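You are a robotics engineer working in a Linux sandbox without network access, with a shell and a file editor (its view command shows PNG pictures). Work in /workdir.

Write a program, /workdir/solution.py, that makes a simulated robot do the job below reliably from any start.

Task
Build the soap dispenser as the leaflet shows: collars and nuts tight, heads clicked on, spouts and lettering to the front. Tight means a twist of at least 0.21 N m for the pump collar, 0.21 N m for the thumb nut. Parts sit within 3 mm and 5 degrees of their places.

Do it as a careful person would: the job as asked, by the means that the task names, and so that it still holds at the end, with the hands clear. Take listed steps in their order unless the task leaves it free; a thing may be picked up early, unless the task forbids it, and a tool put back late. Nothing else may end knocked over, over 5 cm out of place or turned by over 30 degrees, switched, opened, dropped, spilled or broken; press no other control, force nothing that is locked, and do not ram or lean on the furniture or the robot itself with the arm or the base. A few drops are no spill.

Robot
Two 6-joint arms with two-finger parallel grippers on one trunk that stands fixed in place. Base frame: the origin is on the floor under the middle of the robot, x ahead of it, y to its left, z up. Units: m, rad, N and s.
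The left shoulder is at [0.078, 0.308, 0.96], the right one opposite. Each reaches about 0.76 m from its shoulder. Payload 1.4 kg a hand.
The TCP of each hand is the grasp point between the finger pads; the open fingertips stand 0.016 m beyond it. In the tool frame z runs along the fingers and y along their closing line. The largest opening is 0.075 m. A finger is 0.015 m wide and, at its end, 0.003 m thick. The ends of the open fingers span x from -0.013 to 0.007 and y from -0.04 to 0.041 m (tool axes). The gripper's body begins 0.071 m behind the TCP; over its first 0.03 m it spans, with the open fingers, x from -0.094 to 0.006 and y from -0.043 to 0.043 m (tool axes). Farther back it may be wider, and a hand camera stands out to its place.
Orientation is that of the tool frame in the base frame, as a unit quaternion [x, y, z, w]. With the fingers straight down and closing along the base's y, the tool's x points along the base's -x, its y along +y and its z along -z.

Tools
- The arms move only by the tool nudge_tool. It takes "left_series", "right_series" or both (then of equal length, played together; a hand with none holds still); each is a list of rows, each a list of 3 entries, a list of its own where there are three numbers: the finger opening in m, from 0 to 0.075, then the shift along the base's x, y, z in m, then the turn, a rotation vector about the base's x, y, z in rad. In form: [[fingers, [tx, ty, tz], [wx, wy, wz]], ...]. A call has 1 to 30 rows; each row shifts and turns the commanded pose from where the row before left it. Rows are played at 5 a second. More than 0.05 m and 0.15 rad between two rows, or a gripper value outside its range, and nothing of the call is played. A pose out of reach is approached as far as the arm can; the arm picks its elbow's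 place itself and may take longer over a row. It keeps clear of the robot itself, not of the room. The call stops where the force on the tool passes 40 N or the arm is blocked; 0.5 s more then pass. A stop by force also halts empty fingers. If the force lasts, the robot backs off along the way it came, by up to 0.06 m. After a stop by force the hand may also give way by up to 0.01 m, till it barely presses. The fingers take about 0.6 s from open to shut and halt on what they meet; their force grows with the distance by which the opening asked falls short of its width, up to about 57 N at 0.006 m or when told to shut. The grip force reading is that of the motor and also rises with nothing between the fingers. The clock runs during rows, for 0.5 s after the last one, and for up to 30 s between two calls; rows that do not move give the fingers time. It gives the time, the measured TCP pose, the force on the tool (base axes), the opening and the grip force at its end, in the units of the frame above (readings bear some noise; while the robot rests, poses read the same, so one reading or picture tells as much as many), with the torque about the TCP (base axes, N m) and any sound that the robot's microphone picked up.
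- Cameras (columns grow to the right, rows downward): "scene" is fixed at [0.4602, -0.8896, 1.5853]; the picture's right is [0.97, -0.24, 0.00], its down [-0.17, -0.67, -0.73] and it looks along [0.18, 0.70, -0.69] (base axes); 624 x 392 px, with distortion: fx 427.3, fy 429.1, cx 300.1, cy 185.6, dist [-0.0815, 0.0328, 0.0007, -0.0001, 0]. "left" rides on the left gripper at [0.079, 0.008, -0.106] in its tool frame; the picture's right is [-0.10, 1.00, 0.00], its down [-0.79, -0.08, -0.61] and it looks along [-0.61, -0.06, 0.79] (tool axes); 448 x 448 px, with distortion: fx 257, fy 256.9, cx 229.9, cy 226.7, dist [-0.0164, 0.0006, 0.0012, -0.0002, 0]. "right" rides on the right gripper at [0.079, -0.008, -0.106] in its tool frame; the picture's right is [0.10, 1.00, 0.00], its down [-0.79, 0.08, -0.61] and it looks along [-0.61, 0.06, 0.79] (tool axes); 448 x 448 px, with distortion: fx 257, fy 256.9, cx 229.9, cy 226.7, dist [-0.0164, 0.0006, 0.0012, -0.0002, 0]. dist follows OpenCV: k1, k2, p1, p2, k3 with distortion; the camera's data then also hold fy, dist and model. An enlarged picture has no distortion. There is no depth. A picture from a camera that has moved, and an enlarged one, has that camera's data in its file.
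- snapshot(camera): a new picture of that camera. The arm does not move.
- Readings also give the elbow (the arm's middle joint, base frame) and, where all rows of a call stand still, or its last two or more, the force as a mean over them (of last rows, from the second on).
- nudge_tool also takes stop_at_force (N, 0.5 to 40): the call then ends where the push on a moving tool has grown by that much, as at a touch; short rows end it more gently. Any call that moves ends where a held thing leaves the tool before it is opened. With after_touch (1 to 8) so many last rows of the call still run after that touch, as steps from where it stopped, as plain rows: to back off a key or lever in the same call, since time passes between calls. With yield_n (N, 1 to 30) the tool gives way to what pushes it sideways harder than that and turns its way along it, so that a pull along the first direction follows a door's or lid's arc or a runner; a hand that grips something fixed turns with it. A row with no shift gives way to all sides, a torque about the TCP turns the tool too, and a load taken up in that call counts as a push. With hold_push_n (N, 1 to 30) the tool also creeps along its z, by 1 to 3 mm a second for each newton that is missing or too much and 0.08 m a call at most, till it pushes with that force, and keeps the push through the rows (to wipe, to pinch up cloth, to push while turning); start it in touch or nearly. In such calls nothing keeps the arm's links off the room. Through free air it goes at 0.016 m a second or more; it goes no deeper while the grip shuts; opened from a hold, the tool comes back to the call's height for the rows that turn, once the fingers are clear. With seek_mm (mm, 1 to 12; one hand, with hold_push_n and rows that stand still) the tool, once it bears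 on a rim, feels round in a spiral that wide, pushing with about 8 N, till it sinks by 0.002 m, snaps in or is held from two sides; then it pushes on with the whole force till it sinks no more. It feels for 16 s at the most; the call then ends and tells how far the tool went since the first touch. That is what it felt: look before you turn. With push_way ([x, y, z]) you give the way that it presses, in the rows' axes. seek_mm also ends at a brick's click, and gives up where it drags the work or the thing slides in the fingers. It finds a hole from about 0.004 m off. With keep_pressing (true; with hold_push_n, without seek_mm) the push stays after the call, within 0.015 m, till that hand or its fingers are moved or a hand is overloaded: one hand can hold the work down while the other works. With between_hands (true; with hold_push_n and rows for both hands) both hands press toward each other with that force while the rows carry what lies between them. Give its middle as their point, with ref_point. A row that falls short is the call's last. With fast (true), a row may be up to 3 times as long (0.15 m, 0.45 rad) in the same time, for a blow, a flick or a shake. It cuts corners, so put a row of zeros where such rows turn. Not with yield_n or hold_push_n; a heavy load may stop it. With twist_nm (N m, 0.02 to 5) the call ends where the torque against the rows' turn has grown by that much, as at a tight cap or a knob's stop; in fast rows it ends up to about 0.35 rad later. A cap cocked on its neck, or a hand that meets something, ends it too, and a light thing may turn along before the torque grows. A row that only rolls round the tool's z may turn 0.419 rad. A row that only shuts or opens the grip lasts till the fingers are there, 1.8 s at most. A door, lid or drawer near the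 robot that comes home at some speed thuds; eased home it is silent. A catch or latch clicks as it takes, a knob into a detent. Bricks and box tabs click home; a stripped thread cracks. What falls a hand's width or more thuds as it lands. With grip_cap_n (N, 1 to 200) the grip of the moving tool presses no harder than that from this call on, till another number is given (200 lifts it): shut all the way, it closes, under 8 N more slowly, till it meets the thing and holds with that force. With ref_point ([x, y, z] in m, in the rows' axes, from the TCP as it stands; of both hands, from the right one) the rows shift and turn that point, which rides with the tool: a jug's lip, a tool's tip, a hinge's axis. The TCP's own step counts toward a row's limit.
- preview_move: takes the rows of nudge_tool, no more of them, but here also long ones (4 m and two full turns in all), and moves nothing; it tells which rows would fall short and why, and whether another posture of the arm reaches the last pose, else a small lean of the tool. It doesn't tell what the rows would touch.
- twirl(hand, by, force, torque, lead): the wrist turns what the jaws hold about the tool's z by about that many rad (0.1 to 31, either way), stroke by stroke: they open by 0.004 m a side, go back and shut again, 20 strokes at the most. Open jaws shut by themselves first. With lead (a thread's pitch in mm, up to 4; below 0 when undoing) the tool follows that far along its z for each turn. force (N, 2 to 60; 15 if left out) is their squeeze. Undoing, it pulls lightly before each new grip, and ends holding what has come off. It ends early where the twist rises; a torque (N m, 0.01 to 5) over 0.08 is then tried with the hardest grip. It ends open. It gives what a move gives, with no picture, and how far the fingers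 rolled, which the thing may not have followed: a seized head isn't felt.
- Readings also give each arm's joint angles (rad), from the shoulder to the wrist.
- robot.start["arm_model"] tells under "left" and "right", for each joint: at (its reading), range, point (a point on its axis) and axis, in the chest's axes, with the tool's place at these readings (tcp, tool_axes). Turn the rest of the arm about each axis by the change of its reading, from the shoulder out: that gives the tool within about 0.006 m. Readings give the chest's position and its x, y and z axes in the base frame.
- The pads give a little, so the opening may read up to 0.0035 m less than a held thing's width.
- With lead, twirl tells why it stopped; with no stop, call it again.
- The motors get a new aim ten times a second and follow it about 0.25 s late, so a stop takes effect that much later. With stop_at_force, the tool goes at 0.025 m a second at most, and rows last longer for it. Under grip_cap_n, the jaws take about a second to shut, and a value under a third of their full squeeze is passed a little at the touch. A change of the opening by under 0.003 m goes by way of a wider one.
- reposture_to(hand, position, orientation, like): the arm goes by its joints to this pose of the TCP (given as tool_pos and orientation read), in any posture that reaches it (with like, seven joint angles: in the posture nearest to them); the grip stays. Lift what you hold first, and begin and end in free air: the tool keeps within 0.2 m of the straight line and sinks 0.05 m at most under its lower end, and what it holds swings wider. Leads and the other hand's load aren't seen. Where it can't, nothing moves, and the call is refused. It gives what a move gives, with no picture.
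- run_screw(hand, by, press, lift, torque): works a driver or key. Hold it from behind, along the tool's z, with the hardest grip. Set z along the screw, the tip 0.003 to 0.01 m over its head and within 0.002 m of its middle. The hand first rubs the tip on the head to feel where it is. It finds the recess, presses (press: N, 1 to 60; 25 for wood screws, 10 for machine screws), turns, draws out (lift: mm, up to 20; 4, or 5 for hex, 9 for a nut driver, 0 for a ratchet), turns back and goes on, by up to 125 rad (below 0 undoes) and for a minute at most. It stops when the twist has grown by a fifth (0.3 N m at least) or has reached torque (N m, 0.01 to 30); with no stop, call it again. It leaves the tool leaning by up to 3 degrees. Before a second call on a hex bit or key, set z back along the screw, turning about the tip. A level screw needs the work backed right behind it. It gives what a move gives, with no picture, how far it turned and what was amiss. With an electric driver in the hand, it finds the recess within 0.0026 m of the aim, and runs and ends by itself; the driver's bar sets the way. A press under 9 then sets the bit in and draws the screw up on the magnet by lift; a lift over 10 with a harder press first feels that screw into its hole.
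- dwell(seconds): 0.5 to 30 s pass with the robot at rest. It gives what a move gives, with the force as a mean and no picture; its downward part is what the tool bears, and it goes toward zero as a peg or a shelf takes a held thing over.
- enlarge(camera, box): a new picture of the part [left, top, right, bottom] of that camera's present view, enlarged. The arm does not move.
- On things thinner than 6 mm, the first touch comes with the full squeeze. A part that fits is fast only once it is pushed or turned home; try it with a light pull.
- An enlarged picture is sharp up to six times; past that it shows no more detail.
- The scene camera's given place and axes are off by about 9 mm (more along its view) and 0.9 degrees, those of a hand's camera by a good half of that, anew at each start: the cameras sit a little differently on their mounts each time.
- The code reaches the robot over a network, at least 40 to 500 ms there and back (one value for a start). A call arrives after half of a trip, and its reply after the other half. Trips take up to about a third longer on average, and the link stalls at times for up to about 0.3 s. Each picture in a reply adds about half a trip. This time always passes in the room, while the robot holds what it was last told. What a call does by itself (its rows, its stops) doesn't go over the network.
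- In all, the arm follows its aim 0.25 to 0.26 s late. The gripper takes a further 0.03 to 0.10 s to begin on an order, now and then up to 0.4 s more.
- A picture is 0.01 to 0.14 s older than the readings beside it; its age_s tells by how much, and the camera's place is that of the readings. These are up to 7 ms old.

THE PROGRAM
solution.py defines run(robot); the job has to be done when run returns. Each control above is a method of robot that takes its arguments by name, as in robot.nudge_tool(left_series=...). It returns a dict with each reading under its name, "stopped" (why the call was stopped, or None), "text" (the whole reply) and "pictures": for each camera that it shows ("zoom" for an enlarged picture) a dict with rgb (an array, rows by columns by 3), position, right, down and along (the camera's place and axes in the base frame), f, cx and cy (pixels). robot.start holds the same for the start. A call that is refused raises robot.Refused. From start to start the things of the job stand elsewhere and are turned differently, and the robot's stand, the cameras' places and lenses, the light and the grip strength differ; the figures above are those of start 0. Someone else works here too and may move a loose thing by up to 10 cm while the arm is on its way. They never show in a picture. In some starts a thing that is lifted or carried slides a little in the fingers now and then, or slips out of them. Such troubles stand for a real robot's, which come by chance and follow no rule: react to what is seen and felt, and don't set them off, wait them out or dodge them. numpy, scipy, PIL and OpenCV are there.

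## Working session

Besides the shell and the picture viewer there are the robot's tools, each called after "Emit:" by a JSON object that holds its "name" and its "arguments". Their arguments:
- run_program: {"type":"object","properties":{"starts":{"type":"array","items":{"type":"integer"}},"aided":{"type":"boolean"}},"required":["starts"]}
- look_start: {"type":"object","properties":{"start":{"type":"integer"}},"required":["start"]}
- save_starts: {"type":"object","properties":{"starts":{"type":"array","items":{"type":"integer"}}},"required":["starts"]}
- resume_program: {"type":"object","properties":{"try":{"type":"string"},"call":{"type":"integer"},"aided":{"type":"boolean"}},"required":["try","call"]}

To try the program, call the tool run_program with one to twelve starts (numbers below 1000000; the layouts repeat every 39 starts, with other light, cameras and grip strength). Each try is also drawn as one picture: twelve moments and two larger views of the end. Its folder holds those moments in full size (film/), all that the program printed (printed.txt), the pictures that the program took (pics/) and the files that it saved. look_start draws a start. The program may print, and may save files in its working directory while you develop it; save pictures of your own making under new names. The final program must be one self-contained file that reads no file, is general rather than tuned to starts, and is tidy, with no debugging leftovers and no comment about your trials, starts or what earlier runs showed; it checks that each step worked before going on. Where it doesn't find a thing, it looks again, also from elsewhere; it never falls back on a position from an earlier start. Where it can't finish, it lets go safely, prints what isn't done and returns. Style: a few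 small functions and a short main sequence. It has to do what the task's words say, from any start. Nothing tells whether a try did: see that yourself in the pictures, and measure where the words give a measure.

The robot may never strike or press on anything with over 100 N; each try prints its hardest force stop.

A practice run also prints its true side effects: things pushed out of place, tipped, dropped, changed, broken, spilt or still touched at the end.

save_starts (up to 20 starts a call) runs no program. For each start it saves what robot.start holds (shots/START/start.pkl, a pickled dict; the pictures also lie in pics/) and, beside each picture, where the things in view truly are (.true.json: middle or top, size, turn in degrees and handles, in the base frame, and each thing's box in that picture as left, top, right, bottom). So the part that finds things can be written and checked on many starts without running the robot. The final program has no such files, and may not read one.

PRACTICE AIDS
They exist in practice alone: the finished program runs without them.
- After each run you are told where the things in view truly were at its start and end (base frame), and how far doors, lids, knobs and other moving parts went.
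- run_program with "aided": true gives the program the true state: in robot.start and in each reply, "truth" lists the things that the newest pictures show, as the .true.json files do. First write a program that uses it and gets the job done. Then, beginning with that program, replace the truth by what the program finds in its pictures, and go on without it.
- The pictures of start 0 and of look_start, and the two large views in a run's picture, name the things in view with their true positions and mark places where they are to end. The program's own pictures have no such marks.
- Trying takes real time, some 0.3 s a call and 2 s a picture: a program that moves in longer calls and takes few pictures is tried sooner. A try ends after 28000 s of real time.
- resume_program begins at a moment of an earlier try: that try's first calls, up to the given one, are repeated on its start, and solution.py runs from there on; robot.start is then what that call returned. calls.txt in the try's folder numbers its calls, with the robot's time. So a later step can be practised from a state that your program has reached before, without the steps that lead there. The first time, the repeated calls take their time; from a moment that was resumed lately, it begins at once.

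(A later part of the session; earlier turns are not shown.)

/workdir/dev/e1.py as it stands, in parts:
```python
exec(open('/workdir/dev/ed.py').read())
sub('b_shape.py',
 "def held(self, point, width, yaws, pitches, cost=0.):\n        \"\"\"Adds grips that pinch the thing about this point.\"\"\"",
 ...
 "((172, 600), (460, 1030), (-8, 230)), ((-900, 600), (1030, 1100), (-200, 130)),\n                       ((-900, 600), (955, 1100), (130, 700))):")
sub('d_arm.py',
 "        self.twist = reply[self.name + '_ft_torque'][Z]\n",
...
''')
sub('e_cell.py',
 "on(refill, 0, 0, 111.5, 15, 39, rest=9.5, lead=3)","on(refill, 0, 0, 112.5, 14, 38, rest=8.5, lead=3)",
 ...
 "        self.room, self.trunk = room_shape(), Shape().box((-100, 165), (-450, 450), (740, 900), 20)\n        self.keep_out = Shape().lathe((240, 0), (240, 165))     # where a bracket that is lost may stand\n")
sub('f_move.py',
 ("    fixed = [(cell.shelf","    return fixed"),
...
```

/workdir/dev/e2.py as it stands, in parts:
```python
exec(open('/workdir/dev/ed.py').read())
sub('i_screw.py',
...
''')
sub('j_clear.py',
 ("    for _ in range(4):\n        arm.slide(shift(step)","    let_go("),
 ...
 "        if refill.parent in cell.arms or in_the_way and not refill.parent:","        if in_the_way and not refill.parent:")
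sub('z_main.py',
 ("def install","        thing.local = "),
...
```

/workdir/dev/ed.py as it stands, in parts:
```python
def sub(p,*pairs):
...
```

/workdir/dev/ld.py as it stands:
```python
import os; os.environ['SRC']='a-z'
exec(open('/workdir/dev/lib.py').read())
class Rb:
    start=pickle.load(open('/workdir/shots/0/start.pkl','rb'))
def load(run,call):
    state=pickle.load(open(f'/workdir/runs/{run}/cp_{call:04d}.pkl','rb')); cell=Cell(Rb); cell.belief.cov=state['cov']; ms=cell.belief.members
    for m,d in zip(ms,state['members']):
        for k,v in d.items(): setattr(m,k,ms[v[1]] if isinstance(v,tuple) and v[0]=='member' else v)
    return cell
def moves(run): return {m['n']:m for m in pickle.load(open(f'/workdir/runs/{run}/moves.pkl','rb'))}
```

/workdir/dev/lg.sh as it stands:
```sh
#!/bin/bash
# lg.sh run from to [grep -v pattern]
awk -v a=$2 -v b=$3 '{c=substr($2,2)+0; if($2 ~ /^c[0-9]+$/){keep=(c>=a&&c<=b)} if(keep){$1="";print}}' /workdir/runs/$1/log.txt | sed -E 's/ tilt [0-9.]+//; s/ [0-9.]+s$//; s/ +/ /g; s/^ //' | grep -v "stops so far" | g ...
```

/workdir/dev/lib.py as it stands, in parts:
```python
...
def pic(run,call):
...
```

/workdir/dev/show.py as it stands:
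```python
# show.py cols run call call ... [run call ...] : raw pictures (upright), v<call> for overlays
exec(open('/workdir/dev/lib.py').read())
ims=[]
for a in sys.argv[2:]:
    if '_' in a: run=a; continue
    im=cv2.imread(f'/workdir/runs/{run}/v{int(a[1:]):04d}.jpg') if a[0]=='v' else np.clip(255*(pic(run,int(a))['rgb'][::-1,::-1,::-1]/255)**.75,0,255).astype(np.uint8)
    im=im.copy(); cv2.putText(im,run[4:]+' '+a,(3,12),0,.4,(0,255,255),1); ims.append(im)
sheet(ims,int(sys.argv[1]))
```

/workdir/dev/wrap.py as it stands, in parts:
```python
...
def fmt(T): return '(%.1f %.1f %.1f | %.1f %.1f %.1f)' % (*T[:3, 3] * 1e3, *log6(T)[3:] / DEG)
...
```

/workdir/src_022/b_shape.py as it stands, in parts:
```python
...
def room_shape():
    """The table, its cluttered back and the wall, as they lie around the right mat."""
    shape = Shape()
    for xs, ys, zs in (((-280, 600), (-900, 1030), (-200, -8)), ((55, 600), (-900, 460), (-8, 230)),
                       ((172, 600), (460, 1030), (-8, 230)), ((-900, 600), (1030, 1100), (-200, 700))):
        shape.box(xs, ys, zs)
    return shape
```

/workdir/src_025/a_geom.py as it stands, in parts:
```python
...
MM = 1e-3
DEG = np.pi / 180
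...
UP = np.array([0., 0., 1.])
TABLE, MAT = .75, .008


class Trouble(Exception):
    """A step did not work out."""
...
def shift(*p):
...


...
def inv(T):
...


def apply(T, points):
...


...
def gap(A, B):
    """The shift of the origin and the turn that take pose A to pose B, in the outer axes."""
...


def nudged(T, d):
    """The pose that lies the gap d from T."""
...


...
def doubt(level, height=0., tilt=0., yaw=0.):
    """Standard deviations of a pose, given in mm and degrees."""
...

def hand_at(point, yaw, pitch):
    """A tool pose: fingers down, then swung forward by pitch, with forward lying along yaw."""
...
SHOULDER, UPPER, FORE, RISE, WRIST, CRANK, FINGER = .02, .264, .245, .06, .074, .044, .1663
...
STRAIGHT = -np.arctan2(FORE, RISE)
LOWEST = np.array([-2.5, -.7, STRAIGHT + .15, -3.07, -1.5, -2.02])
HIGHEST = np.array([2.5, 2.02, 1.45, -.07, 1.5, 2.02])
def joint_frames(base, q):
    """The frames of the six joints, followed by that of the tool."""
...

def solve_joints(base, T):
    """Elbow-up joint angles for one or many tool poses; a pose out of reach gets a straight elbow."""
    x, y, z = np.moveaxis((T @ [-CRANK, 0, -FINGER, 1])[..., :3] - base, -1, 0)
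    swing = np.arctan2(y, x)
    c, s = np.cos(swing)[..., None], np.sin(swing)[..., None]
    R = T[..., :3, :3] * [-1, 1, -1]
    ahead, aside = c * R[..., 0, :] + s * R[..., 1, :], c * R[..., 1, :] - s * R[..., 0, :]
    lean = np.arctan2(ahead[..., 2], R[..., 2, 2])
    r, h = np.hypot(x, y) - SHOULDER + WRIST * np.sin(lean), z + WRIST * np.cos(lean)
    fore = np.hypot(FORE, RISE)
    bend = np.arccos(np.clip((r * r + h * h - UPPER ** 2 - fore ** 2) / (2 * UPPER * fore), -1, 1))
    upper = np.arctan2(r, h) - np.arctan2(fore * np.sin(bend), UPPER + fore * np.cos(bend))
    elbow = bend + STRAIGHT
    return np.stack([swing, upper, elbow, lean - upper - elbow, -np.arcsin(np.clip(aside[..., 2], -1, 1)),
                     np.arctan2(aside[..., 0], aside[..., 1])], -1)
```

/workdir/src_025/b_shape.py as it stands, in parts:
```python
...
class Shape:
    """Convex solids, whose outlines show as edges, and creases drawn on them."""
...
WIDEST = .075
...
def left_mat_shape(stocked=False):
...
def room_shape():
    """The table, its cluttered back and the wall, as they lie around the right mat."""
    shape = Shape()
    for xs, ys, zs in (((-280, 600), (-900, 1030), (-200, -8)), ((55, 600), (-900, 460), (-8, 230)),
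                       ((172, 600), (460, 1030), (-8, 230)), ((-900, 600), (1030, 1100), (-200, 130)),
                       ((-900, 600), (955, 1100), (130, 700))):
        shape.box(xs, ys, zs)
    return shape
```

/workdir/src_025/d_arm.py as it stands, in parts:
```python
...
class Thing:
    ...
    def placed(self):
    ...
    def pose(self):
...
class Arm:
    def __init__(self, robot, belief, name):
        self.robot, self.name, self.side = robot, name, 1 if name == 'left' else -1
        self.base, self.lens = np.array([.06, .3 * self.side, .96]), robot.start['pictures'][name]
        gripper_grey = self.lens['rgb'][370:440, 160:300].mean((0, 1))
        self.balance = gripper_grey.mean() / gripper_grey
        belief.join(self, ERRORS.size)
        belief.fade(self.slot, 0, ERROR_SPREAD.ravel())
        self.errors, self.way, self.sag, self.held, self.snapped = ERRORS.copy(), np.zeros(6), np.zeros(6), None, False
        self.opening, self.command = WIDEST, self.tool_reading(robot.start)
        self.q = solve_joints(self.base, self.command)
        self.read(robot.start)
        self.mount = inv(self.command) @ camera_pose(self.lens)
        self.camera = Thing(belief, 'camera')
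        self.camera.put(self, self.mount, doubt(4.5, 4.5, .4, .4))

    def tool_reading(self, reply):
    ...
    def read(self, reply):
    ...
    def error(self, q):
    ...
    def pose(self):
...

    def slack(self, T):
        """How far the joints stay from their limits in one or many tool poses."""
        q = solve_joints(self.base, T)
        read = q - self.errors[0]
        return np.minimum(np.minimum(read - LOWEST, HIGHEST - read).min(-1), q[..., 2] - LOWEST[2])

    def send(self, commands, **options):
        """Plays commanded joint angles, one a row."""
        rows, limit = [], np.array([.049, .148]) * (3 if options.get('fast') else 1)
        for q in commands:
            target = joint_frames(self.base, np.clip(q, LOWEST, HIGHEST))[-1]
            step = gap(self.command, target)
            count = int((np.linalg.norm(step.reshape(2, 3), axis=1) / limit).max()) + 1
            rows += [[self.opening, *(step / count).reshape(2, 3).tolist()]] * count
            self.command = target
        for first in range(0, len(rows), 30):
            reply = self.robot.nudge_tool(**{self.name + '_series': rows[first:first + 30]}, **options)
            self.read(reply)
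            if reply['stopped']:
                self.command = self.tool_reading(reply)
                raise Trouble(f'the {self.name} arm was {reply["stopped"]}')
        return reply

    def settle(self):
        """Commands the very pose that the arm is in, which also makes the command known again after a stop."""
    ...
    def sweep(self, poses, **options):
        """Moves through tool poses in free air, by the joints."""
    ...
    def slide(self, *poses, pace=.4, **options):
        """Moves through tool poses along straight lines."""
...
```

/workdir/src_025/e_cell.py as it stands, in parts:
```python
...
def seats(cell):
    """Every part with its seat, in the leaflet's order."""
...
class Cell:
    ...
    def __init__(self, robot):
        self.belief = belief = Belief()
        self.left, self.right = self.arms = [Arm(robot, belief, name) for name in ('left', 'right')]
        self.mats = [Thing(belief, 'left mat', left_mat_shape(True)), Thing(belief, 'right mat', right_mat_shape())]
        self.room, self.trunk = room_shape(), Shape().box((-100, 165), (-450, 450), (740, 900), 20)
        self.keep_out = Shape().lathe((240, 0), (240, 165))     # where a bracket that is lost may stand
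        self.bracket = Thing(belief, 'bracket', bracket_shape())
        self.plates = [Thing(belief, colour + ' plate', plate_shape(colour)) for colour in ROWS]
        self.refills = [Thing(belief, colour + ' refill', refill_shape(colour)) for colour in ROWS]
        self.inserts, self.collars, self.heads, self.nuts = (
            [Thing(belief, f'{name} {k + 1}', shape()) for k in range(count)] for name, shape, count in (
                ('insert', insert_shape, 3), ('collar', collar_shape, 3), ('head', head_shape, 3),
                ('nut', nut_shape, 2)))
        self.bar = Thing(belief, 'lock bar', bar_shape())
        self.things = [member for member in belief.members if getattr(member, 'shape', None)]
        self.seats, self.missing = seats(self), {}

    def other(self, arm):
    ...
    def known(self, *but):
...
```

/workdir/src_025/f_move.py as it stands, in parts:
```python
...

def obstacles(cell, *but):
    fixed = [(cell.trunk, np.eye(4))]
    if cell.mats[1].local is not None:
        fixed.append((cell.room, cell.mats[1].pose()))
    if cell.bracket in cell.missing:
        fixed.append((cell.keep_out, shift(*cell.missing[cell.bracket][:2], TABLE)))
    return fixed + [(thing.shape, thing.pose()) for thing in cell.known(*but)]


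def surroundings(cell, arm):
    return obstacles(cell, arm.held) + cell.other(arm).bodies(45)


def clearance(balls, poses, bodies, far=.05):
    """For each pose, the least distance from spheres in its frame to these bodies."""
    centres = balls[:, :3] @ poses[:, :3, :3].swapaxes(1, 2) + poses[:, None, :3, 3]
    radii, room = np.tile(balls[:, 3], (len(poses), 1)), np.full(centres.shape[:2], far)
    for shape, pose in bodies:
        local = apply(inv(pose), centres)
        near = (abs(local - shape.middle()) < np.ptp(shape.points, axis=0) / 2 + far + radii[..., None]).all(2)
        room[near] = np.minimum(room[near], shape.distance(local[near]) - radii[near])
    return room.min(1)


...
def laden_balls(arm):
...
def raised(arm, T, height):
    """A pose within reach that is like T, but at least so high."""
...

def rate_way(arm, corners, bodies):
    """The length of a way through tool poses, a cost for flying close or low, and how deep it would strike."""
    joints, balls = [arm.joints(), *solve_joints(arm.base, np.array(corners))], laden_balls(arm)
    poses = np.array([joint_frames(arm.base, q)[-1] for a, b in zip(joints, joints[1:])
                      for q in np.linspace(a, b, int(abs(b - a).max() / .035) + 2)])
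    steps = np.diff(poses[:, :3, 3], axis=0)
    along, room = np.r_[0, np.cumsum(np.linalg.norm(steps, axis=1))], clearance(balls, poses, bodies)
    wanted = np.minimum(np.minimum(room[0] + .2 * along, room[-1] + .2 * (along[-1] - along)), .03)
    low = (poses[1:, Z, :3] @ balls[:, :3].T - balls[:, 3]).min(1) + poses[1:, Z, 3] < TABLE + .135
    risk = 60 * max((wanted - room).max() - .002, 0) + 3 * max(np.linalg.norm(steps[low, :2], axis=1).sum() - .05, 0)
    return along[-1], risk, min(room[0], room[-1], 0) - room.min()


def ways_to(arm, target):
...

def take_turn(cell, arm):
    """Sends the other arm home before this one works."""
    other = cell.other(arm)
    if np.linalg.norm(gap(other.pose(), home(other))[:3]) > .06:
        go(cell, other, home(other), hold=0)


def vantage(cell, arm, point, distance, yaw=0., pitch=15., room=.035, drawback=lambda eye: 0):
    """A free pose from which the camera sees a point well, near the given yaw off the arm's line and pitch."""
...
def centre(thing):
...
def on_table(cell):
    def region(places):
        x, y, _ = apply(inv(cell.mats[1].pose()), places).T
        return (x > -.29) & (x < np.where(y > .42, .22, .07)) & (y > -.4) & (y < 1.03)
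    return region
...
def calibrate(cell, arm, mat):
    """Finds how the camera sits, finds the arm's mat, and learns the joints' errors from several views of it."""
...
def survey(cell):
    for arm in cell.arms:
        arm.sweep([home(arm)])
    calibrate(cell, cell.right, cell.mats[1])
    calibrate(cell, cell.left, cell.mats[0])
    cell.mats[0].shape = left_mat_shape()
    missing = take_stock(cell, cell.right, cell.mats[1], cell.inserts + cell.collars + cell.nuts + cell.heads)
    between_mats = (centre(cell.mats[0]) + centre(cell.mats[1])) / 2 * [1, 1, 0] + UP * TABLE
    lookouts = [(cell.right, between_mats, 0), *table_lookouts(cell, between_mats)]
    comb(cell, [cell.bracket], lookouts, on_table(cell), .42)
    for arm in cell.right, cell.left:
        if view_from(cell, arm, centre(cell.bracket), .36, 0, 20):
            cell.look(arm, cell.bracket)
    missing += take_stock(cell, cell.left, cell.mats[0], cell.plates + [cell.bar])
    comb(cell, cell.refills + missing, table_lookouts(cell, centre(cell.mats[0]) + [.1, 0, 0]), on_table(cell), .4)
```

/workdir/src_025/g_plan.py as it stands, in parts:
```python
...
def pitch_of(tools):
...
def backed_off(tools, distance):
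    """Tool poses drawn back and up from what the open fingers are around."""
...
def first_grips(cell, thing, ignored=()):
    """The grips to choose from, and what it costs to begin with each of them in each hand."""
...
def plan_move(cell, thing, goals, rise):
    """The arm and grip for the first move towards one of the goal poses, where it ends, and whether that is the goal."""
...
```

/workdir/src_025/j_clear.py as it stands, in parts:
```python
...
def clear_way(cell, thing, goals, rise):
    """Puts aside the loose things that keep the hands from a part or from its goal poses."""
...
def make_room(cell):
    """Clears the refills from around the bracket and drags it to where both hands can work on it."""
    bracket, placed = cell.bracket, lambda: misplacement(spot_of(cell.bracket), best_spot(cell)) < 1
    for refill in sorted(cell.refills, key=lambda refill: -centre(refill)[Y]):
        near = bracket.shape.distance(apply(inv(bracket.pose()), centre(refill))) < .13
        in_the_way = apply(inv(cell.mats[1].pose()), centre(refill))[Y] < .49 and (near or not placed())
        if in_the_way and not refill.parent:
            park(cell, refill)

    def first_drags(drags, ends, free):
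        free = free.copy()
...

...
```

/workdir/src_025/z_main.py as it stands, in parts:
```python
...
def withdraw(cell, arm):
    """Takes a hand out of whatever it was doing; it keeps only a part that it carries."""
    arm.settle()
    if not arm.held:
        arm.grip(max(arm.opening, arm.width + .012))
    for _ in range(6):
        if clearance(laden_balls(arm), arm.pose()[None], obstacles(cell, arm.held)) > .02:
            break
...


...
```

```bash
cd /workdir && dev/lg.sh 025_start40 451 466 "settle|withdraw" 140; cat dev/hit.py; grep -n "arm_model" -r dev/*.py | head -3; python3 - <<'EOF'
exec(open('/workdir/dev/ld.py').read())
for run,a,b in(('025_start40',459,470),('025_start58',425,437),('025_start56',132,141)):
    M=moves(run); print(run)
    for n in range(a,b+1):
        if n in M:
            m=M[n]; F=joint_frames(np.array([.06,.3 if m['arm']=='left' else -.3,.96]),m['q']); print(n,m['arm'][0],m['q'].round(2),'tcp',(F[-1][:3,3]*1e3).round(),'pitch %.0f'%(pitch_of(F[-1])/DEG),'lag',(m['lag']*1e3).round())
EOF
```

```text
c451 fit l bracket OK sc 0.64 tint 0.91 n 950 sur 3.1 moved (-0.71 -0.92 -0.05 | -0.13 0.17 -0.06) truth [ 7.4 -5.6 0.8]
c451 fit l green plate BAD sc 0.00 tint 0.00 n 0 sur 0.0 moved (0.00 0.00 0.00 | 0.00 0.00 0.00) truth [ 7.8 -5.5 0.3]
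c451 fit l purple plate OK sc 0.51 tint 1.00 n 141 sur 0.2 moved (-0.01 -0.10 -0.05 | -0.02 0.02 -0.00) truth [ 7.1 -5.8 0.3]
c451 fit l orange plate BAD none moved (0.00 0.00 0.00 | 0.00 0.00 0.00) truth [ 6.1 -6.3 0.3]
c451 fit l orange refill OK sc 0.53 tint 1.00 n 99 sur 2.4 moved (-0.08 -0.03 -0.18 | 0.08 -0.15 -0.13) truth [ 5.9 -7.1 0.9]
c451 fit l purple refill OK sc 0.56 tint 0.95 n 255 sur 4.3 moved (0.47 -0.04 -0.08 | 0.19 -0.29 0.40) truth [ 7.4 -6.4 0.7]
c451 SEAT purple refill True (0.4 -0.0 -0.1 | 0.2 -0.3 0.4) sd [0.4 0.4 0.5] true [ 394. -101. 817.] yaw -83
c451 CHECKPOINT purple refill
c451 plan green refill left w48 z88 yaw 25 pitch 36 slack 0.25 -> yaw 6 pitch 35 slack 0.84 final
c451 pick left green refill
c453 fit l green refill OK sc 0.48 tint 1.00 n 284 sur 2.9 moved (0.16 0.77 -1.54 | 0.22 0.46 -0.05) truth [ 17.8 -10.8 -0.3]
c455 fit l green refill OK sc 0.41 tint 0.98 n 292 sur 3.8 moved (1.77 0.82 -0.43 | 0.08 0.21 0.91) truth [19.6 -9.6 -0.4]
c456 trim 1 (-1.87 2.45 -4.02 | 0.22 0.82 0.67) -> (-1.55 1.65 -1.77 | -0.07 0.46 0.50)
c457 grip 0.0 -> 47.2 53N
c459 fit l green refill OK sc 0.47 tint 0.89 n 261 sur 0.4 moved (0.22 -0.06 -0.51 | 0.05 -0.06 -0.47) truth [ 0.8 -5.8 -24.9]
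c459 enter left
c461 fit l green refill OK sc 0.37 tint 0.54 n 261 sur 0.3 moved (-0.18 0.11 -0.12 | 0.05 0.14 0.09) truth [ 18.3 -22.2 12.5]
c461 post_observer left
c463 fit r bracket BAD sc 0.11 tint 0.84 n 599 sur 18.8 moved (0.00 0.00 0.00 | 0.00 0.00 0.00) truth [24.4 -6.9 0.9]
c463 fit r green plate BAD sc 0.06 tint 0.00 n 46 sur 1.2 moved (0.00 0.00 0.00 | 0.00 0.00 0.00) truth [32.8 -1.8 0.3]
c463 fit r purple plate BAD sc 0.06 tint 1.00 n 61 sur 0.2 moved (0.00 0.00 0.00 | 0.00 0.00 0.00) truth [24. -3. 0.3]
c463 fit r purple refill BAD sc 0.02 tint 0.47 n 36 sur 0.4 moved (0.00 0.00 0.00 | 0.00 0.00 0.00) truth [24.6 -8.5 0.8]
c463 fit r green refill BAD sc 0.09 tint 0.30 n 43 sur 1.2 moved (0.00 0.00 0.00 | 0.00 0.00 0.00) truth [ 18.3 -22.2 11.5]
c464 fit l bracket BAD sc 0.08 tint 0.85 n 449 sur 5.3 moved (0.00 0.00 0.00 | 0.00 0.00 0.00) truth [24.4 -6.9 0.9]
c464 fit l green plate BAD sc 0.09 tint 0.00 n 108 sur 10.8 moved (0.00 0.00 0.00 | 0.00 0.00 0.00) truth [32.8 -1.8 0.3]
c464 fit l purple plate BAD sc 0.00 tint 1.00 n 40 sur 0.0 moved (0.00 0.00 0.00 | 0.00 0.00 0.00) truth [24. -3. 0.3]
c464 fit l purple refill BAD sc 0.17 tint 0.91 n 97 sur 6.9 moved (0.00 0.00 0.00 | 0.00 0.00 0.00) truth [24.6 -8.5 0.8]
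c464 fit l green refill OK sc 0.32 tint 0.58 n 178 sur 0.5 moved (0.06 0.01 -0.08 | -0.00 0.07 0.04) truth [ 7.8 -9.5 -1.6]
c464 SEAT green refill False (-6.7 68.4 25.0 | 11.4 0.4 2.2) sd [1.8 1.9 1.1] true [374. 25. 843.] yaw 100
c465 fit r bracket BAD sc 0.15 tint 0.85 n 608 sur 9.3 moved (0.00 0.00 0.00 | 0.00 0.00 0.00) truth [24.4 -6.9 0.9]
c466 fit r bracket OK sc 0.25 tint 0.80 n 845 sur 9.3 moved (-17.22 4.84 0.35 | 0.06 -0.55 7.22) truth [ 7.3 -5.4 1.6]
# hit.py run from to : forces and nearest things along the moves
exec(open('/workdir/dev/ld.py').read())
run,a,b=sys.argv[1],int(sys.argv[2]),int(sys.argv[3]); cps=[int(f[-8:-4]) for f in glob.glob(f'/workdir/runs/{run}/cp_*.pkl')]
cell=load(run,max(c for c in cps if c<=a)); M=moves(run)
for n in range(a,b+1):
    if n in M:
        m=M[n]; arm=getattr(cell,m['arm']); arm.q=m['q']; arm.way=m['way']; T=arm.pose(); bl=hand_balls(m['width']); out=[]
        for name,sh,P in [(t.name,t.shape,t.pose()) for t in cell.known()]+[('room',cell.room,cell.mats[1].pose()),('shelf',cell.trunk,np.eye(4))]:
            d=sh.distance(apply(inv(P)@T,bl[:,:3]))-bl[:,3]
            if d.min()<.012: out.append('%s %.0f %s'%(name,d.min()*1e3,(bl[d.argmin(),:3]*1e3).round().astype(int)))
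        print(n,m['arm'][0],(T[:3,3]*1e3).round().astype(int),'y%.0f p%.0f'%(heading(T@turn(Z,np.pi/2))/DEG-90,pitch_of(T)/DEG),'w%.0f'%(m['width']*1e3),'F',np.round(m['force']).astype(int),'T',np.round(m['torque'],1),'lag',(m['lag']*1e3).round().astype(int),'; '.join(out))
dev/kin0.py:17:        m=st['arm_model'][h]
025_start40
460 l [-0.88  0.57 -0.08 -0.7   0.6   0.97] tcp [385.  10. 887.] pitch 36 lag [-13.  40. -18. -86. -92.  16.]
462 r [ 0.01 -0.18  0.95 -1.16  0.79  1.03] tcp [ 311. -207.  881.] pitch 49 lag [  7.   7.  15. -11.  24.  16.]
467 l [-0.91  0.59 -0.06 -0.6   0.65  1.12] tcp [364.  21. 877.] pitch 36 lag [ -46.  -36.  -34. -129. -101.   64.]
470 l [-0.96  0.59 -0.06 -0.59  0.64  1.17] tcp [348.   4. 876.] pitch 35 lag [ -19.  -20.    4. -127.  -72.   43.]
025_start58
425 l [ 0.88  0.72 -0.09 -0.61 -0.75 -1.53] tcp [392. 572. 837.] pitch 43 lag [ 11. -29. -21.  18.   0. -19.]
428 l [ 0.87  0.73 -0.1  -0.61 -0.75 -1.53] tcp [393. 572. 837.] pitch 43 lag [-0. -9.  0. -6. -3.  7.]
429 l [ 0.9   0.69 -0.16 -0.49 -0.75 -1.56] tcp [386. 579. 868.] pitch 43 lag [  7. -27. -22.  11.   1. -15.]
430 l [ 0.92  0.66 -0.25 -0.37 -0.75 -1.59] tcp [380. 586. 901.] pitch 43 lag [  9. -27. -11.   7.  -1. -15.]
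431 l [ 0.94  0.64 -0.35 -0.24 -0.75 -1.61] tcp [373. 593. 932.] pitch 43 lag [  8. -29. -18.  13.   1. -15.]
432 l [ 0.96  0.65 -0.47 -0.11 -0.75 -1.64] tcp [366. 598. 960.] pitch 43 lag [  9.  25. -24.  16.   1. -15.]
433 l [ 0.96  0.7  -0.6   0.05 -0.75 -1.67] tcp [361. 592. 974.] pitch 43 lag [  30.    8.  -58. -115.   -2.  -15.]
435 l [ 0.96  0.69 -0.59  0.01 -0.75 -1.68] tcp [367. 595. 974.] pitch 43 lag [  3.  -2.  -6. -77.   1. -25.]
436 l [ 0.96  0.69 -0.59  0.01 -0.75 -1.68] tcp [367. 595. 974.] pitch 43 lag [  4.  -3.  -5. -78.   1. -25.]
025_start56
132 l [-1.15  0.64  0.16 -1.46 -0.18 -0.17] tcp [ 245. -171.  825.] pitch 39 lag [-1. -9. -7.  6. -4.  0.]
133 l [-1.22  0.97 -0.47 -1.18 -0.12 -0.08] tcp [ 248. -266.  827.] pitch 39 lag [-38.  19. -29. -66. -25.   0.]
134 l [-1.22  0.97 -0.47 -1.17 -0.11 -0.08] tcp [ 251. -265.  827.] pitch 39 lag [-2. -5. -8.  3. -4. -0.]
135 l [-1.22  0.97 -0.47 -1.17 -0.11 -0.08] tcp [ 251. -265.  827.] pitch 39 lag [-2. -4. -9.  4. -5. -1.]
136 l [-1.21  0.74 -0.43 -0.98 -0.12 -0.09] tcp [ 246. -232.  922.] pitch 39 lag [  9. -36. -29.  25. -15. -18.]
138 l [-1.21  0.74 -0.43 -0.98 -0.12 -0.09] tcp [ 245. -233.  922.] pitch 39 lag [ 2. -7. -4.  2. -4. -3.]
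141 r [-0.19 -0.23  0.06 -0.13  0.07  0.21] tcp [ 279. -339. 1076.] pitch 18 lag [ -2.   3.  15. -13.  -4.  -4.]
```

```bash
cd /workdir && cat > dev/way_t.py <<'EOF'
exec(open('/workdir/dev/ld.py').read())
def state(run,cp,n,held=None):
    cell=load(run,cp); cell.mats[0].shape=left_mat_shape(); M=moves(run)
    for k in sorted(M):
        if k<=n: a=getattr(cell,M[k]['arm']); a.q=M[k]['q']; a.width=a.opening=M[k]['width']; a.way=M[k]['way']
    return cell
def names(cell,arm): return ['trunk','room']+[t.name for t in cell.known(arm.held)]+['fore','body','fingers']
def tell(cell,arm,target):
    B=surroundings(cell,arm); N=names(cell,arm)
    for corners in ways_to(arm,target):
        joints,balls=[arm.joints(),*solve_joints(arm.base,np.array(corners))],laden_balls(arm)
        poses=np.array([joint_frames(arm.base,q)[-1] for a,b in zip(joints,joints[1:]) for q in np.linspace(a,b,int(abs(b-a).max()/.035)+2)])
        R=np.array([clearance(balls,poses,[b]) for b in B])*1e3
        print(len(corners),np.round(rate_way(arm,corners,B),3),[(n,int(r[0]),int(r.min()),int(r[-1])) for n,r in zip(N,R) if r.min()<8])
if __name__=='__main__':
    cell=state('025_start40',451,457); arm=cell.left; th=cell.refills[0]; th.parent,th.local=arm,inv(arm.pose())@th.pose(); arm.held=th; arm.q=moves('025_start40')[458]['q']; seat=cell.seats[th]
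    T=min((seat.pose()@shift(0,0,.039)@u@inv(th.local) for u in th.shape.turns),key=lambda T:np.linalg.norm(gap(T,arm.pose())[3:])); tell(cell,arm,T)
    for run,ns in(('025_start58',(425,431,432,433,435)),):
        cell=load(run,404); M=moves(run); wall=cell.mats[1].pose()[1,3]+1.03
        for n in ns:
            F=joint_frames(cell.left.base,M[n]['q']+cell.left.error(M[n]['q'])); print(n,'wall dist J3,J4,J5,tcp',(1e3*(wall-F[[2,3,4,6],1,3])).round())
EOF
python3 dev/way_t.py
```

```text
1 [0.4  2.39 0.  ] [('room', -28, -28, 45), ('left mat', 33, 0, 50), ('bracket', 50, -1, 6)]
3 [0.41 1.85 0.  ] [('room', -28, -28, 45), ('bracket', 50, 0, 6)]
4 [0.97 2.34 0.  ] [('room', -28, -28, 45), ('bracket', 50, -5, 6)]
3 [0.46 1.93 0.  ] [('room', -28, -28, 45), ('bracket', 50, 0, 6)]
4 [0.99 2.26 0.  ] [('room', -28, -28, 45), ('bracket', 50, -5, 6)]
3 [0.55 1.29 0.  ] [('room', -28, -28, 45), ('bracket', 50, 6, 6)]
4 [1.04 2.14 0.  ] [('room', -28, -28, 45), ('bracket', 50, -2, 6)]
3 [0.65 0.16 0.  ] [('room', -28, -28, 45), ('bracket', 50, 5, 6)]
4 [1.11 0.3  0.  ] [('room', -28, -28, 45), ('bracket', 50, 5, 6)]
3 [0.75 0.28 0.  ] [('room', -28, -28, 45), ('bracket', 50, 4, 6)]
4 [1.18 0.28 0.  ] [('room', -28, -28, 45), ('bracket', 50, 4, 6)]
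3 [0.85 0.41 0.  ] [('room', -28, -28, 45), ('bracket', 50, 5, 6)]
4 [1.27 0.41 0.  ] [('room', -28, -28, 45), ('bracket', 50, 5, 6)]
425 wall dist J3,J4,J5,tcp [288. 115. 114. 165.]
431 wall dist J3,J4,J5,tcp [293.  95.  96. 143.]
432 wall dist J3,J4,J5,tcp [289.  88.  90. 137.]
433 wall dist J3,J4,J5,tcp [282.  82.  88. 144.]
435 wall dist J3,J4,J5,tcp [284.  85.  89. 141.]
```

```bash
cd /workdir && python3 dev/hit.py 025_start40 452 460 | cut -c1-200; sed -n '457,461p' runs/025_start40/calls.txt; python3 dev/show.py 3 025_start40 v455 v459 v461
```

```text
452 l [648 220 923] y24 p38 w74 F [1 0 3] T [-0.   0.1 -0.1] lag [-10  18  34 -29  21  15] 
454 l [664 227 848] y25 p36 w74 F [-5  0  2] T [0.  0.1 0.1] lag [ 10  10  21 -33 -13 -18] green refill 11 [ 5 39 14]; room 7 [-82 -47 -60]
456 l [664 229 846] y25 p36 w74 F [ 1  0 -1] T [ 0. -0. -0.] lag [  1 -25  33 -19   5  -1] green refill 12 [  3  41 -13]; room 6 [-82 -47 -60]
457 l [665 228 850] y25 p36 w47 F [ 5 -1  0] T [-0.  0.  0.] lag [  2 -16  27 -13   3  -2] green refill -3 [  3  28 -13]; room 11 [-82 -34 -60]
458 l [640 233 821] y24 p29 w47 F [ 0 -1  4] T [-0.1 -0.  -0.1] lag [  2 -19  73 -28   1   3] green refill -12 [-17 -26  -3]
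460 l [388  -5 893] y9 p38 w47 F [-4 11  4] T [ 0.1 -0.   0.1] lag [-13  40 -18 -86 -92  16] bracket 0 [ 5 25 14]
457 847.4 s nudge_tool
458 849.0 s nudge_tool
459 849.1 s enlarge
460 856.8 s nudge_tool
461 856.9 s enlarge
```

View /workdir/dev/v.png

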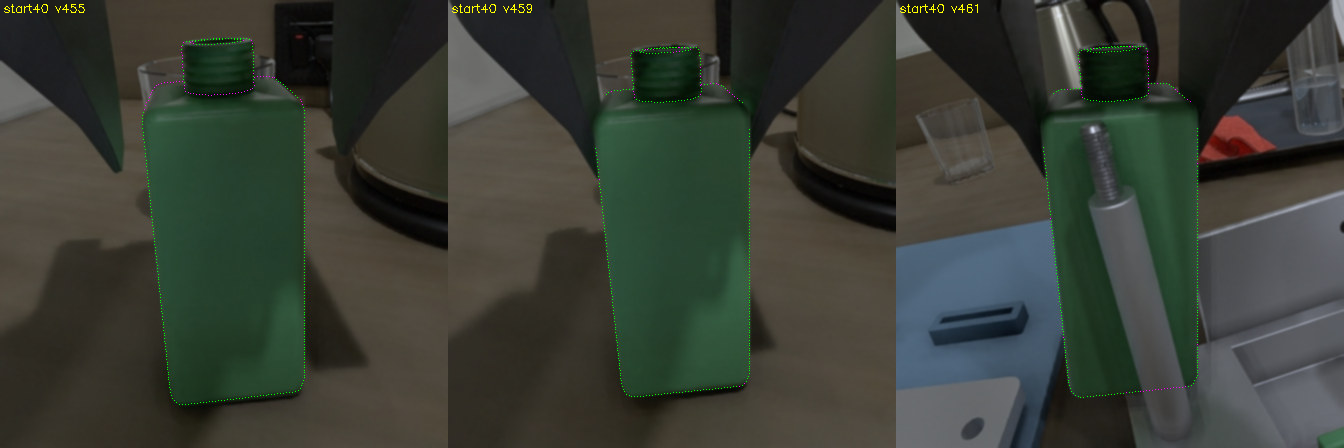

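```bash
cd /workdir && python3 - <<'EOF'
exec(open('/workdir/dev/ld.py').read())
M=moves('025_start40'); cell=load('025_start40',451); a=cell.left
for n in (452,454,456,457,458,460):
    m=M[n]; T=joint_frames(a.base,m['q'])[-1]; C=joint_frames(a.base,m['q']+m['lag'])[-1]; print(n,m['q'].round(3),'read',fmt(T),'cmd',(C[:3,3]*1e3).round(),'err',(a.error(m['q'])*1e3).round())
print('straight',STRAIGHT,LOWEST)
for n in (455,459,461): p=pic('025_start40',n); print(n,np.round(p['position'],4),np.round(p['along'],3),p.get('age_s'))
EOF
grep -n "c458\|c457" runs/025_start40/log.txt | cut -c1-200; ls runs/025_start40/film | head -20
```

```text
452 [-0.17  1.05 -1.03 -0.54  0.32  0.56] read (638.6 231.9 916.7 | -34.6 141.9 8.3) cmd [638. 229. 898.] err [-29.   2.  -4. -53.  27. -31.]
454 [-0.15  1.2  -1.01 -0.67  0.32  0.54] read (654.0 241.4 842.3 | -34.6 143.5 9.7) cmd [656. 245. 832.] err [-29.   3.  -4. -53.  27. -31.]
456 [-0.15  1.22 -1.05 -0.65  0.32  0.54] read (654.0 242.8 840.5 | -34.8 143.8 10.3) cmd [654. 244. 845.] err [-29.   3.  -4. -53.  27. -31.]
457 [-0.15  1.21 -1.04 -0.65  0.32  0.55] read (655.1 242.6 844.1 | -34.9 143.3 10.2) cmd [654. 244. 845.] err [-29.   3.  -4. -53.  27. -31.]
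458 [-0.15  1.35 -1.25 -0.43  0.33  0.54] read (628.5 246.6 816.8 | -34.6 151.2 15.0) cmd [623. 248. 807.] err [-29.   3.  -4. -54.  27. -31.]
460 [-0.88  0.57 -0.07 -0.7   0.6   0.97] read (384.5 10.2 887.2 | -11.1 144.3 15.1) cmd [384. -22. 873.] err [-29.  -1.  -5. -54.  26. -31.]
straight -1.3306253189347235 [-2.5  -0.7  -1.18 -3.07 -1.5  -2.02]
455 [0.54 0.19 0.89] [ 0.87  0.37 -0.33] 0.091
459 [0.52 0.2  0.88] [ 0.81  0.39 -0.44] 0.108
461 [ 0.26 -0.01  0.93] [ 0.94  0.18 -0.3 ] 0.103
478: 847.4 c457   grip 0.0 -> 47.2 53N
00_0s.png
01_29s.png
02_68s.png
03_113s.png
04_166s.png
05_218s.png
06_311s.png
07_388s.png
08_545s.png
09_677s.png
10_891s.png
11_980s.png
```

```bash
cd /workdir && cat > dev/e3.py <<'EOF'
exec(open('/workdir/dev/ed.py').read())
sub('a_geom.py',
 "def solve_joints(base, T):",
 '''def within_limits(q):
    """The nearest joint angles in range; bending a too straight elbow only draws the hand in."""
    return np.clip(q + max(LOWEST[2] - q[2], 0) * np.array([0, -.5, 1, -.5, 0, 0]), LOWEST, HIGHEST)


def solve_joints(base, T):''')
sub('b_shape.py',
 "((-900, 600), (1030, 1100), (-200, 130)),\n                       ((-900, 600), (955, 1100), (130, 700))):","((-900, 600), (1030, 1100), (-200, 700))):")
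sub('d_arm.py',
 "np.clip(q, LOWEST, HIGHEST))[-1]","within_limits(q))[-1]",
 "        self.opening, self.command = WIDEST, self.tool_reading(robot.start)\n",
 "        self.opening, self.command, self.wall = WIDEST, self.tool_reading(robot.start), np.inf\n",
 ("    def slack(self, T):","    def send("),
 '''    def wall_room(self, q):
        """How far the wrist's motors stay from the wall at one or many sets of joint angles."""
        swing, upper, fore, lean = q[..., 0], q[..., 1], q[..., 1:3].sum(-1), q[..., 1:4].sum(-1)
        reach = SHOULDER + UPPER * np.sin(upper) + FORE * np.cos(fore) + RISE * np.sin(fore)
        sticking_out = np.maximum(reach * np.sin(swing) + .095, (reach - WRIST * np.sin(lean)) * np.sin(swing) + .08)
        return self.wall - self.base[Y] - sticking_out

    def slack(self, T):
        """How far the joints stay from their limits, and from the wall, in one or many tool poses."""
        q = solve_joints(self.base, T)
        read = q - self.errors[0]
        return np.min([np.minimum(read - LOWEST, HIGHEST - read).min(-1), q[..., 2] - LOWEST[2], 3 * self.wall_room(q)], 0)

''')
sub('f_move.py',
 ("def obstacles(cell","def clearance"),
 '''def obstacles(cell, *but):
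    fixed = [(cell.trunk, np.eye(4))]
    if cell.mats[1].local is not None:
        fixed.append((cell.room, cell.mats[1].pose()))
    if cell.bracket in cell.missing:
        fixed.append((cell.keep_out, shift(*cell.missing[cell.bracket][:2], TABLE)))
    return fixed + bodies_of(cell.known(*but))


def bodies_of(things):
    return [(thing.shape, thing.pose()) for thing in things]


def surroundings(cell, arm):
    return obstacles(cell, arm.held) + cell.other(arm).bodies(45)


''',
 ("def rate_way(arm","def take_turn"),
 '''def room_along(arm, corners, bodies):
    """The tool poses on a way through some corners, and the room that each body and the wall leave in them."""
    joints = [arm.joints(), *map(within_limits, solve_joints(arm.base, np.array(corners)))]
    joints = np.concatenate([np.linspace(a, b, int(abs(b - a).max() / .03) + 2) for a, b in zip(joints, joints[1:])])
    poses, balls = np.array([joint_frames(arm.base, q)[-1] for q in joints]), laden_balls(arm)
    return poses, np.array([clearance(balls, poses, [body]) for body in bodies] + [arm.wall_room(joints) + .01])


def rate_way(arm, corners, bodies):
    """The length of a way through tool poses, and a cost for flying close or low."""
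    (poses, room), balls = room_along(arm, corners, bodies), laden_balls(arm)
    steps = np.diff(poses[:, :3, 3], axis=0)
    along = np.r_[0, np.cumsum(np.linalg.norm(steps, axis=1))]
    wanted = np.minimum(np.minimum(room[:, :1] - .002 + .2 * along, room[:, -1:] - .002 + .2 * (along[-1] - along)), .028)
    lack = np.maximum(wanted - room, 0) * np.where(room < .006, 2, 1 - np.clip(room, 0, .03) / .04)
    low = (poses[1:, Z, :3] @ balls[:, :3].T - balls[:, 3]).min(1) + poses[1:, Z, 3] < TABLE + .135
    return along[-1], 60 * lack.max(1).sum() + 3 * max(np.linalg.norm(steps[low, :2], axis=1).sum() - .05, 0)


def strikes(cell, arm, corners):
    room = room_along(arm, corners, obstacles(cell, arm.held)[1:] + cell.other(arm).bodies(10))[1]
    return (room.min(1) < np.minimum(room[:, [0, -1]].min(1), 0) - .002).any()


def ways_to(cell, arm, target):
    """Ways in order of simplicity, each with the risk at which the search may end after it."""
    yield [target], .02
    for height in np.arange(.85, 1.11, .05):
        start, end = (raised(arm, T, height) for T in (arm.pose(), target))
        yield [start, end, target], .05 + .5 * (height - .85)
    for count in range(60):
        height = cell.dice.uniform(.9, 1.1)
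        vias = [nudged(raised(arm, T, height), cell.dice.normal(0, doubt(40, 0, 8, 12))) for T in (arm.pose(), target)]
        vias = [vias[0], home(arm), vias[1]] if count % 3 == 0 else vias
        if (arm.slack(np.array(vias)) > 0).all():
            yield [*vias, target], .5 + count / 40


def go(cell, arm, target, hold=3):
    """Takes the hand to a pose by a short way that keeps clear of everything."""
    bodies, ways = surroundings(cell, arm), []
    for corners, bearable in ways_to(cell, arm, target):
        length, risk = rate_way(arm, corners, bodies)
        ways.append((length + risk, risk, corners))
        if min(ways, key=lambda way: way[0])[1] < bearable:
            break
    for _, _, corners in sorted(ways, key=lambda way: way[0]):
        if not strikes(cell, arm, corners):
            return arm.sweep(corners, hold=hold)
    raise Trouble(f'the {arm.name} hand has no free way')


def home(arm):
    return hand_at([.27, .36 if arm.side > 0 else -.44, 1.07], 0, 15 * DEG)


''',
 "    calibrate(cell, cell.left, cell.mats[0])","    cell.left.wall = apply(cell.mats[1].pose(), [-.1, WALL, 0])[Y]\n    calibrate(cell, cell.left, cell.mats[0])",
 "(y < 1.03)","(y < WALL)")
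sub('a_geom.py',"TABLE, MAT = .75, .008\n","TABLE, MAT = .75, .008\nWALL = 1.03     # to the left of the pump rack\n")
sub('b_shape.py',"((-280, 600), (-900, 1030), (-200, -8))","((-280, 600), (-900, wall), (-200, -8))","(460, 1030)","(460, wall)","(1030, 1100)","(wall, wall + 70)",
 'lie around the right mat."""\n    shape = Shape()','lie around the right mat."""\n    shape, wall = Shape(), WALL / MM')
sub('e_cell.py',"self.seats, self.missing = seats(self), {}","self.seats, self.missing, self.dice = seats(self), {}, np.random.default_rng(0)")
sub('z_main.py',
 ("        if clearance(laden_balls(arm), arm.pose()[None], obstacles","    arm.settle()\n\n"),
 '''        step = shift(.03 * UP) @ arm.pose() if arm.held else backed_off(arm.pose(), .03)
        if clearance(laden_balls(arm), arm.pose()[None], bodies_of(cell.known(arm.held))) > .02 or arm.slack(step) < 0:
            break
        arm.slide(step)
''')
sub('j_clear.py',
 "        in_the_way = apply(inv(cell.mats[1].pose()), centre(refill))[Y] < .49 and (near or not placed())\n        if in_the_way and not refill.parent:\n",
 "        x, y, _ = apply(inv(cell.mats[1].pose()), centre(refill))\n        if not refill.parent and x < .06 and y < .49 and (near or not placed()):\n            clear_way(cell, refill, refill.pose()[None], .02)\n")
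EOF
python3 dev/e3.py; python3 - <<'EOF'
__name__='x'; exec(open('/workdir/dev/way_t.py').read())
def trial(cell,arm,T):
    cell.left.wall=apply(cell.mats[1].pose(),[-.1,WALL,0])[Y]; got=[]; arm.sweep=lambda c,**k:got.append(c); t=time.time()
    try: go(cell,arm,T); print(len(got[0]),np.round(rate_way(arm,got[0],surroundings(cell,arm)),2),[(c[:3,3]*1e3).round().tolist() for c in got[0]],'%.1fs'%(time.time()-t))
    except Trouble as e: print(e,'%.1fs'%(time.time()-t))
cell=state('025_start40',451,457); arm=cell.left; th=cell.refills[0]; th.parent,th.local=arm,inv(arm.pose())@th.pose(); arm.held=th; seat=cell.seats[th]
T=min((seat.pose()@shift(0,0,.039)@u@inv(th.local) for u in th.shape.turns),key=lambda T:np.linalg.norm(gap(T,arm.pose())[3:])); trial(cell,arm,T)
cell=state('025_start56',180,136); trial(cell,cell.left,vantage(cell,cell.left,centre(cell.bracket),.33,0,20)); trial(cell,cell.left,home(cell.left))
cell=state('025_start58',481,425); arm=cell.left; cell.left.wall=apply(cell.mats[1].pose(),[-.1,WALL,0])[Y]; th=cell.refills[0]; seat=cell.seats[th]; print(arm.slack(arm.pose()))
a,g,e,f=plan_move(cell,th,seat.pose()@th.shape.turns,.039); print(f); trial(cell,arm,backed_off(th.pose()@g.tool,.06)); trial(cell,arm,home(arm))
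cell=state('025_start44',143,143); th=cell.refills[0]; seat=cell.seats[th]
print([first_grips(cell,th,ig)[1].min() for ig in ([],[cell.refills[1]],cell.known(th,*cell.mats))])
cell=state('025_start39',478,478); th=cell.refills[2]; print(fmt(th.pose()),th.pose()[:3,2],centre(th))
EOF
```

```text
3 [0.71 0.93] [[587.0, 268.0, 1043.0], [392.0, 7.0, 1043.0], [394.0, -41.0, 895.0]] 2.9s
4 [1.35 0.11] [[271.0, -184.0, 918.0], [270.0, 360.0, 1070.0], [276.0, -155.0, 1006.0], [282.0, -125.0, 1006.0]] 1.0s
1 [0.72 0.  ] [[270.0, 360.0, 1070.0]] 0.1s
0.06305524567554283
True
3 [0.19 0.  ] [[405.0, 569.0, 900.0], [426.0, 537.0, 900.0], [431.0, 541.0, 839.0]] 0.1s
1 [0.35 0.01] [[270.0, 360.0, 1070.0]] 0.1s
[np.float64(inf), np.float64(inf), np.float64(inf)]
(707.3 211.3 770.9 | 27.9 86.8 -27.7) [ 0.81 -0.58  0.  ] [0.76 0.18 0.77]
```

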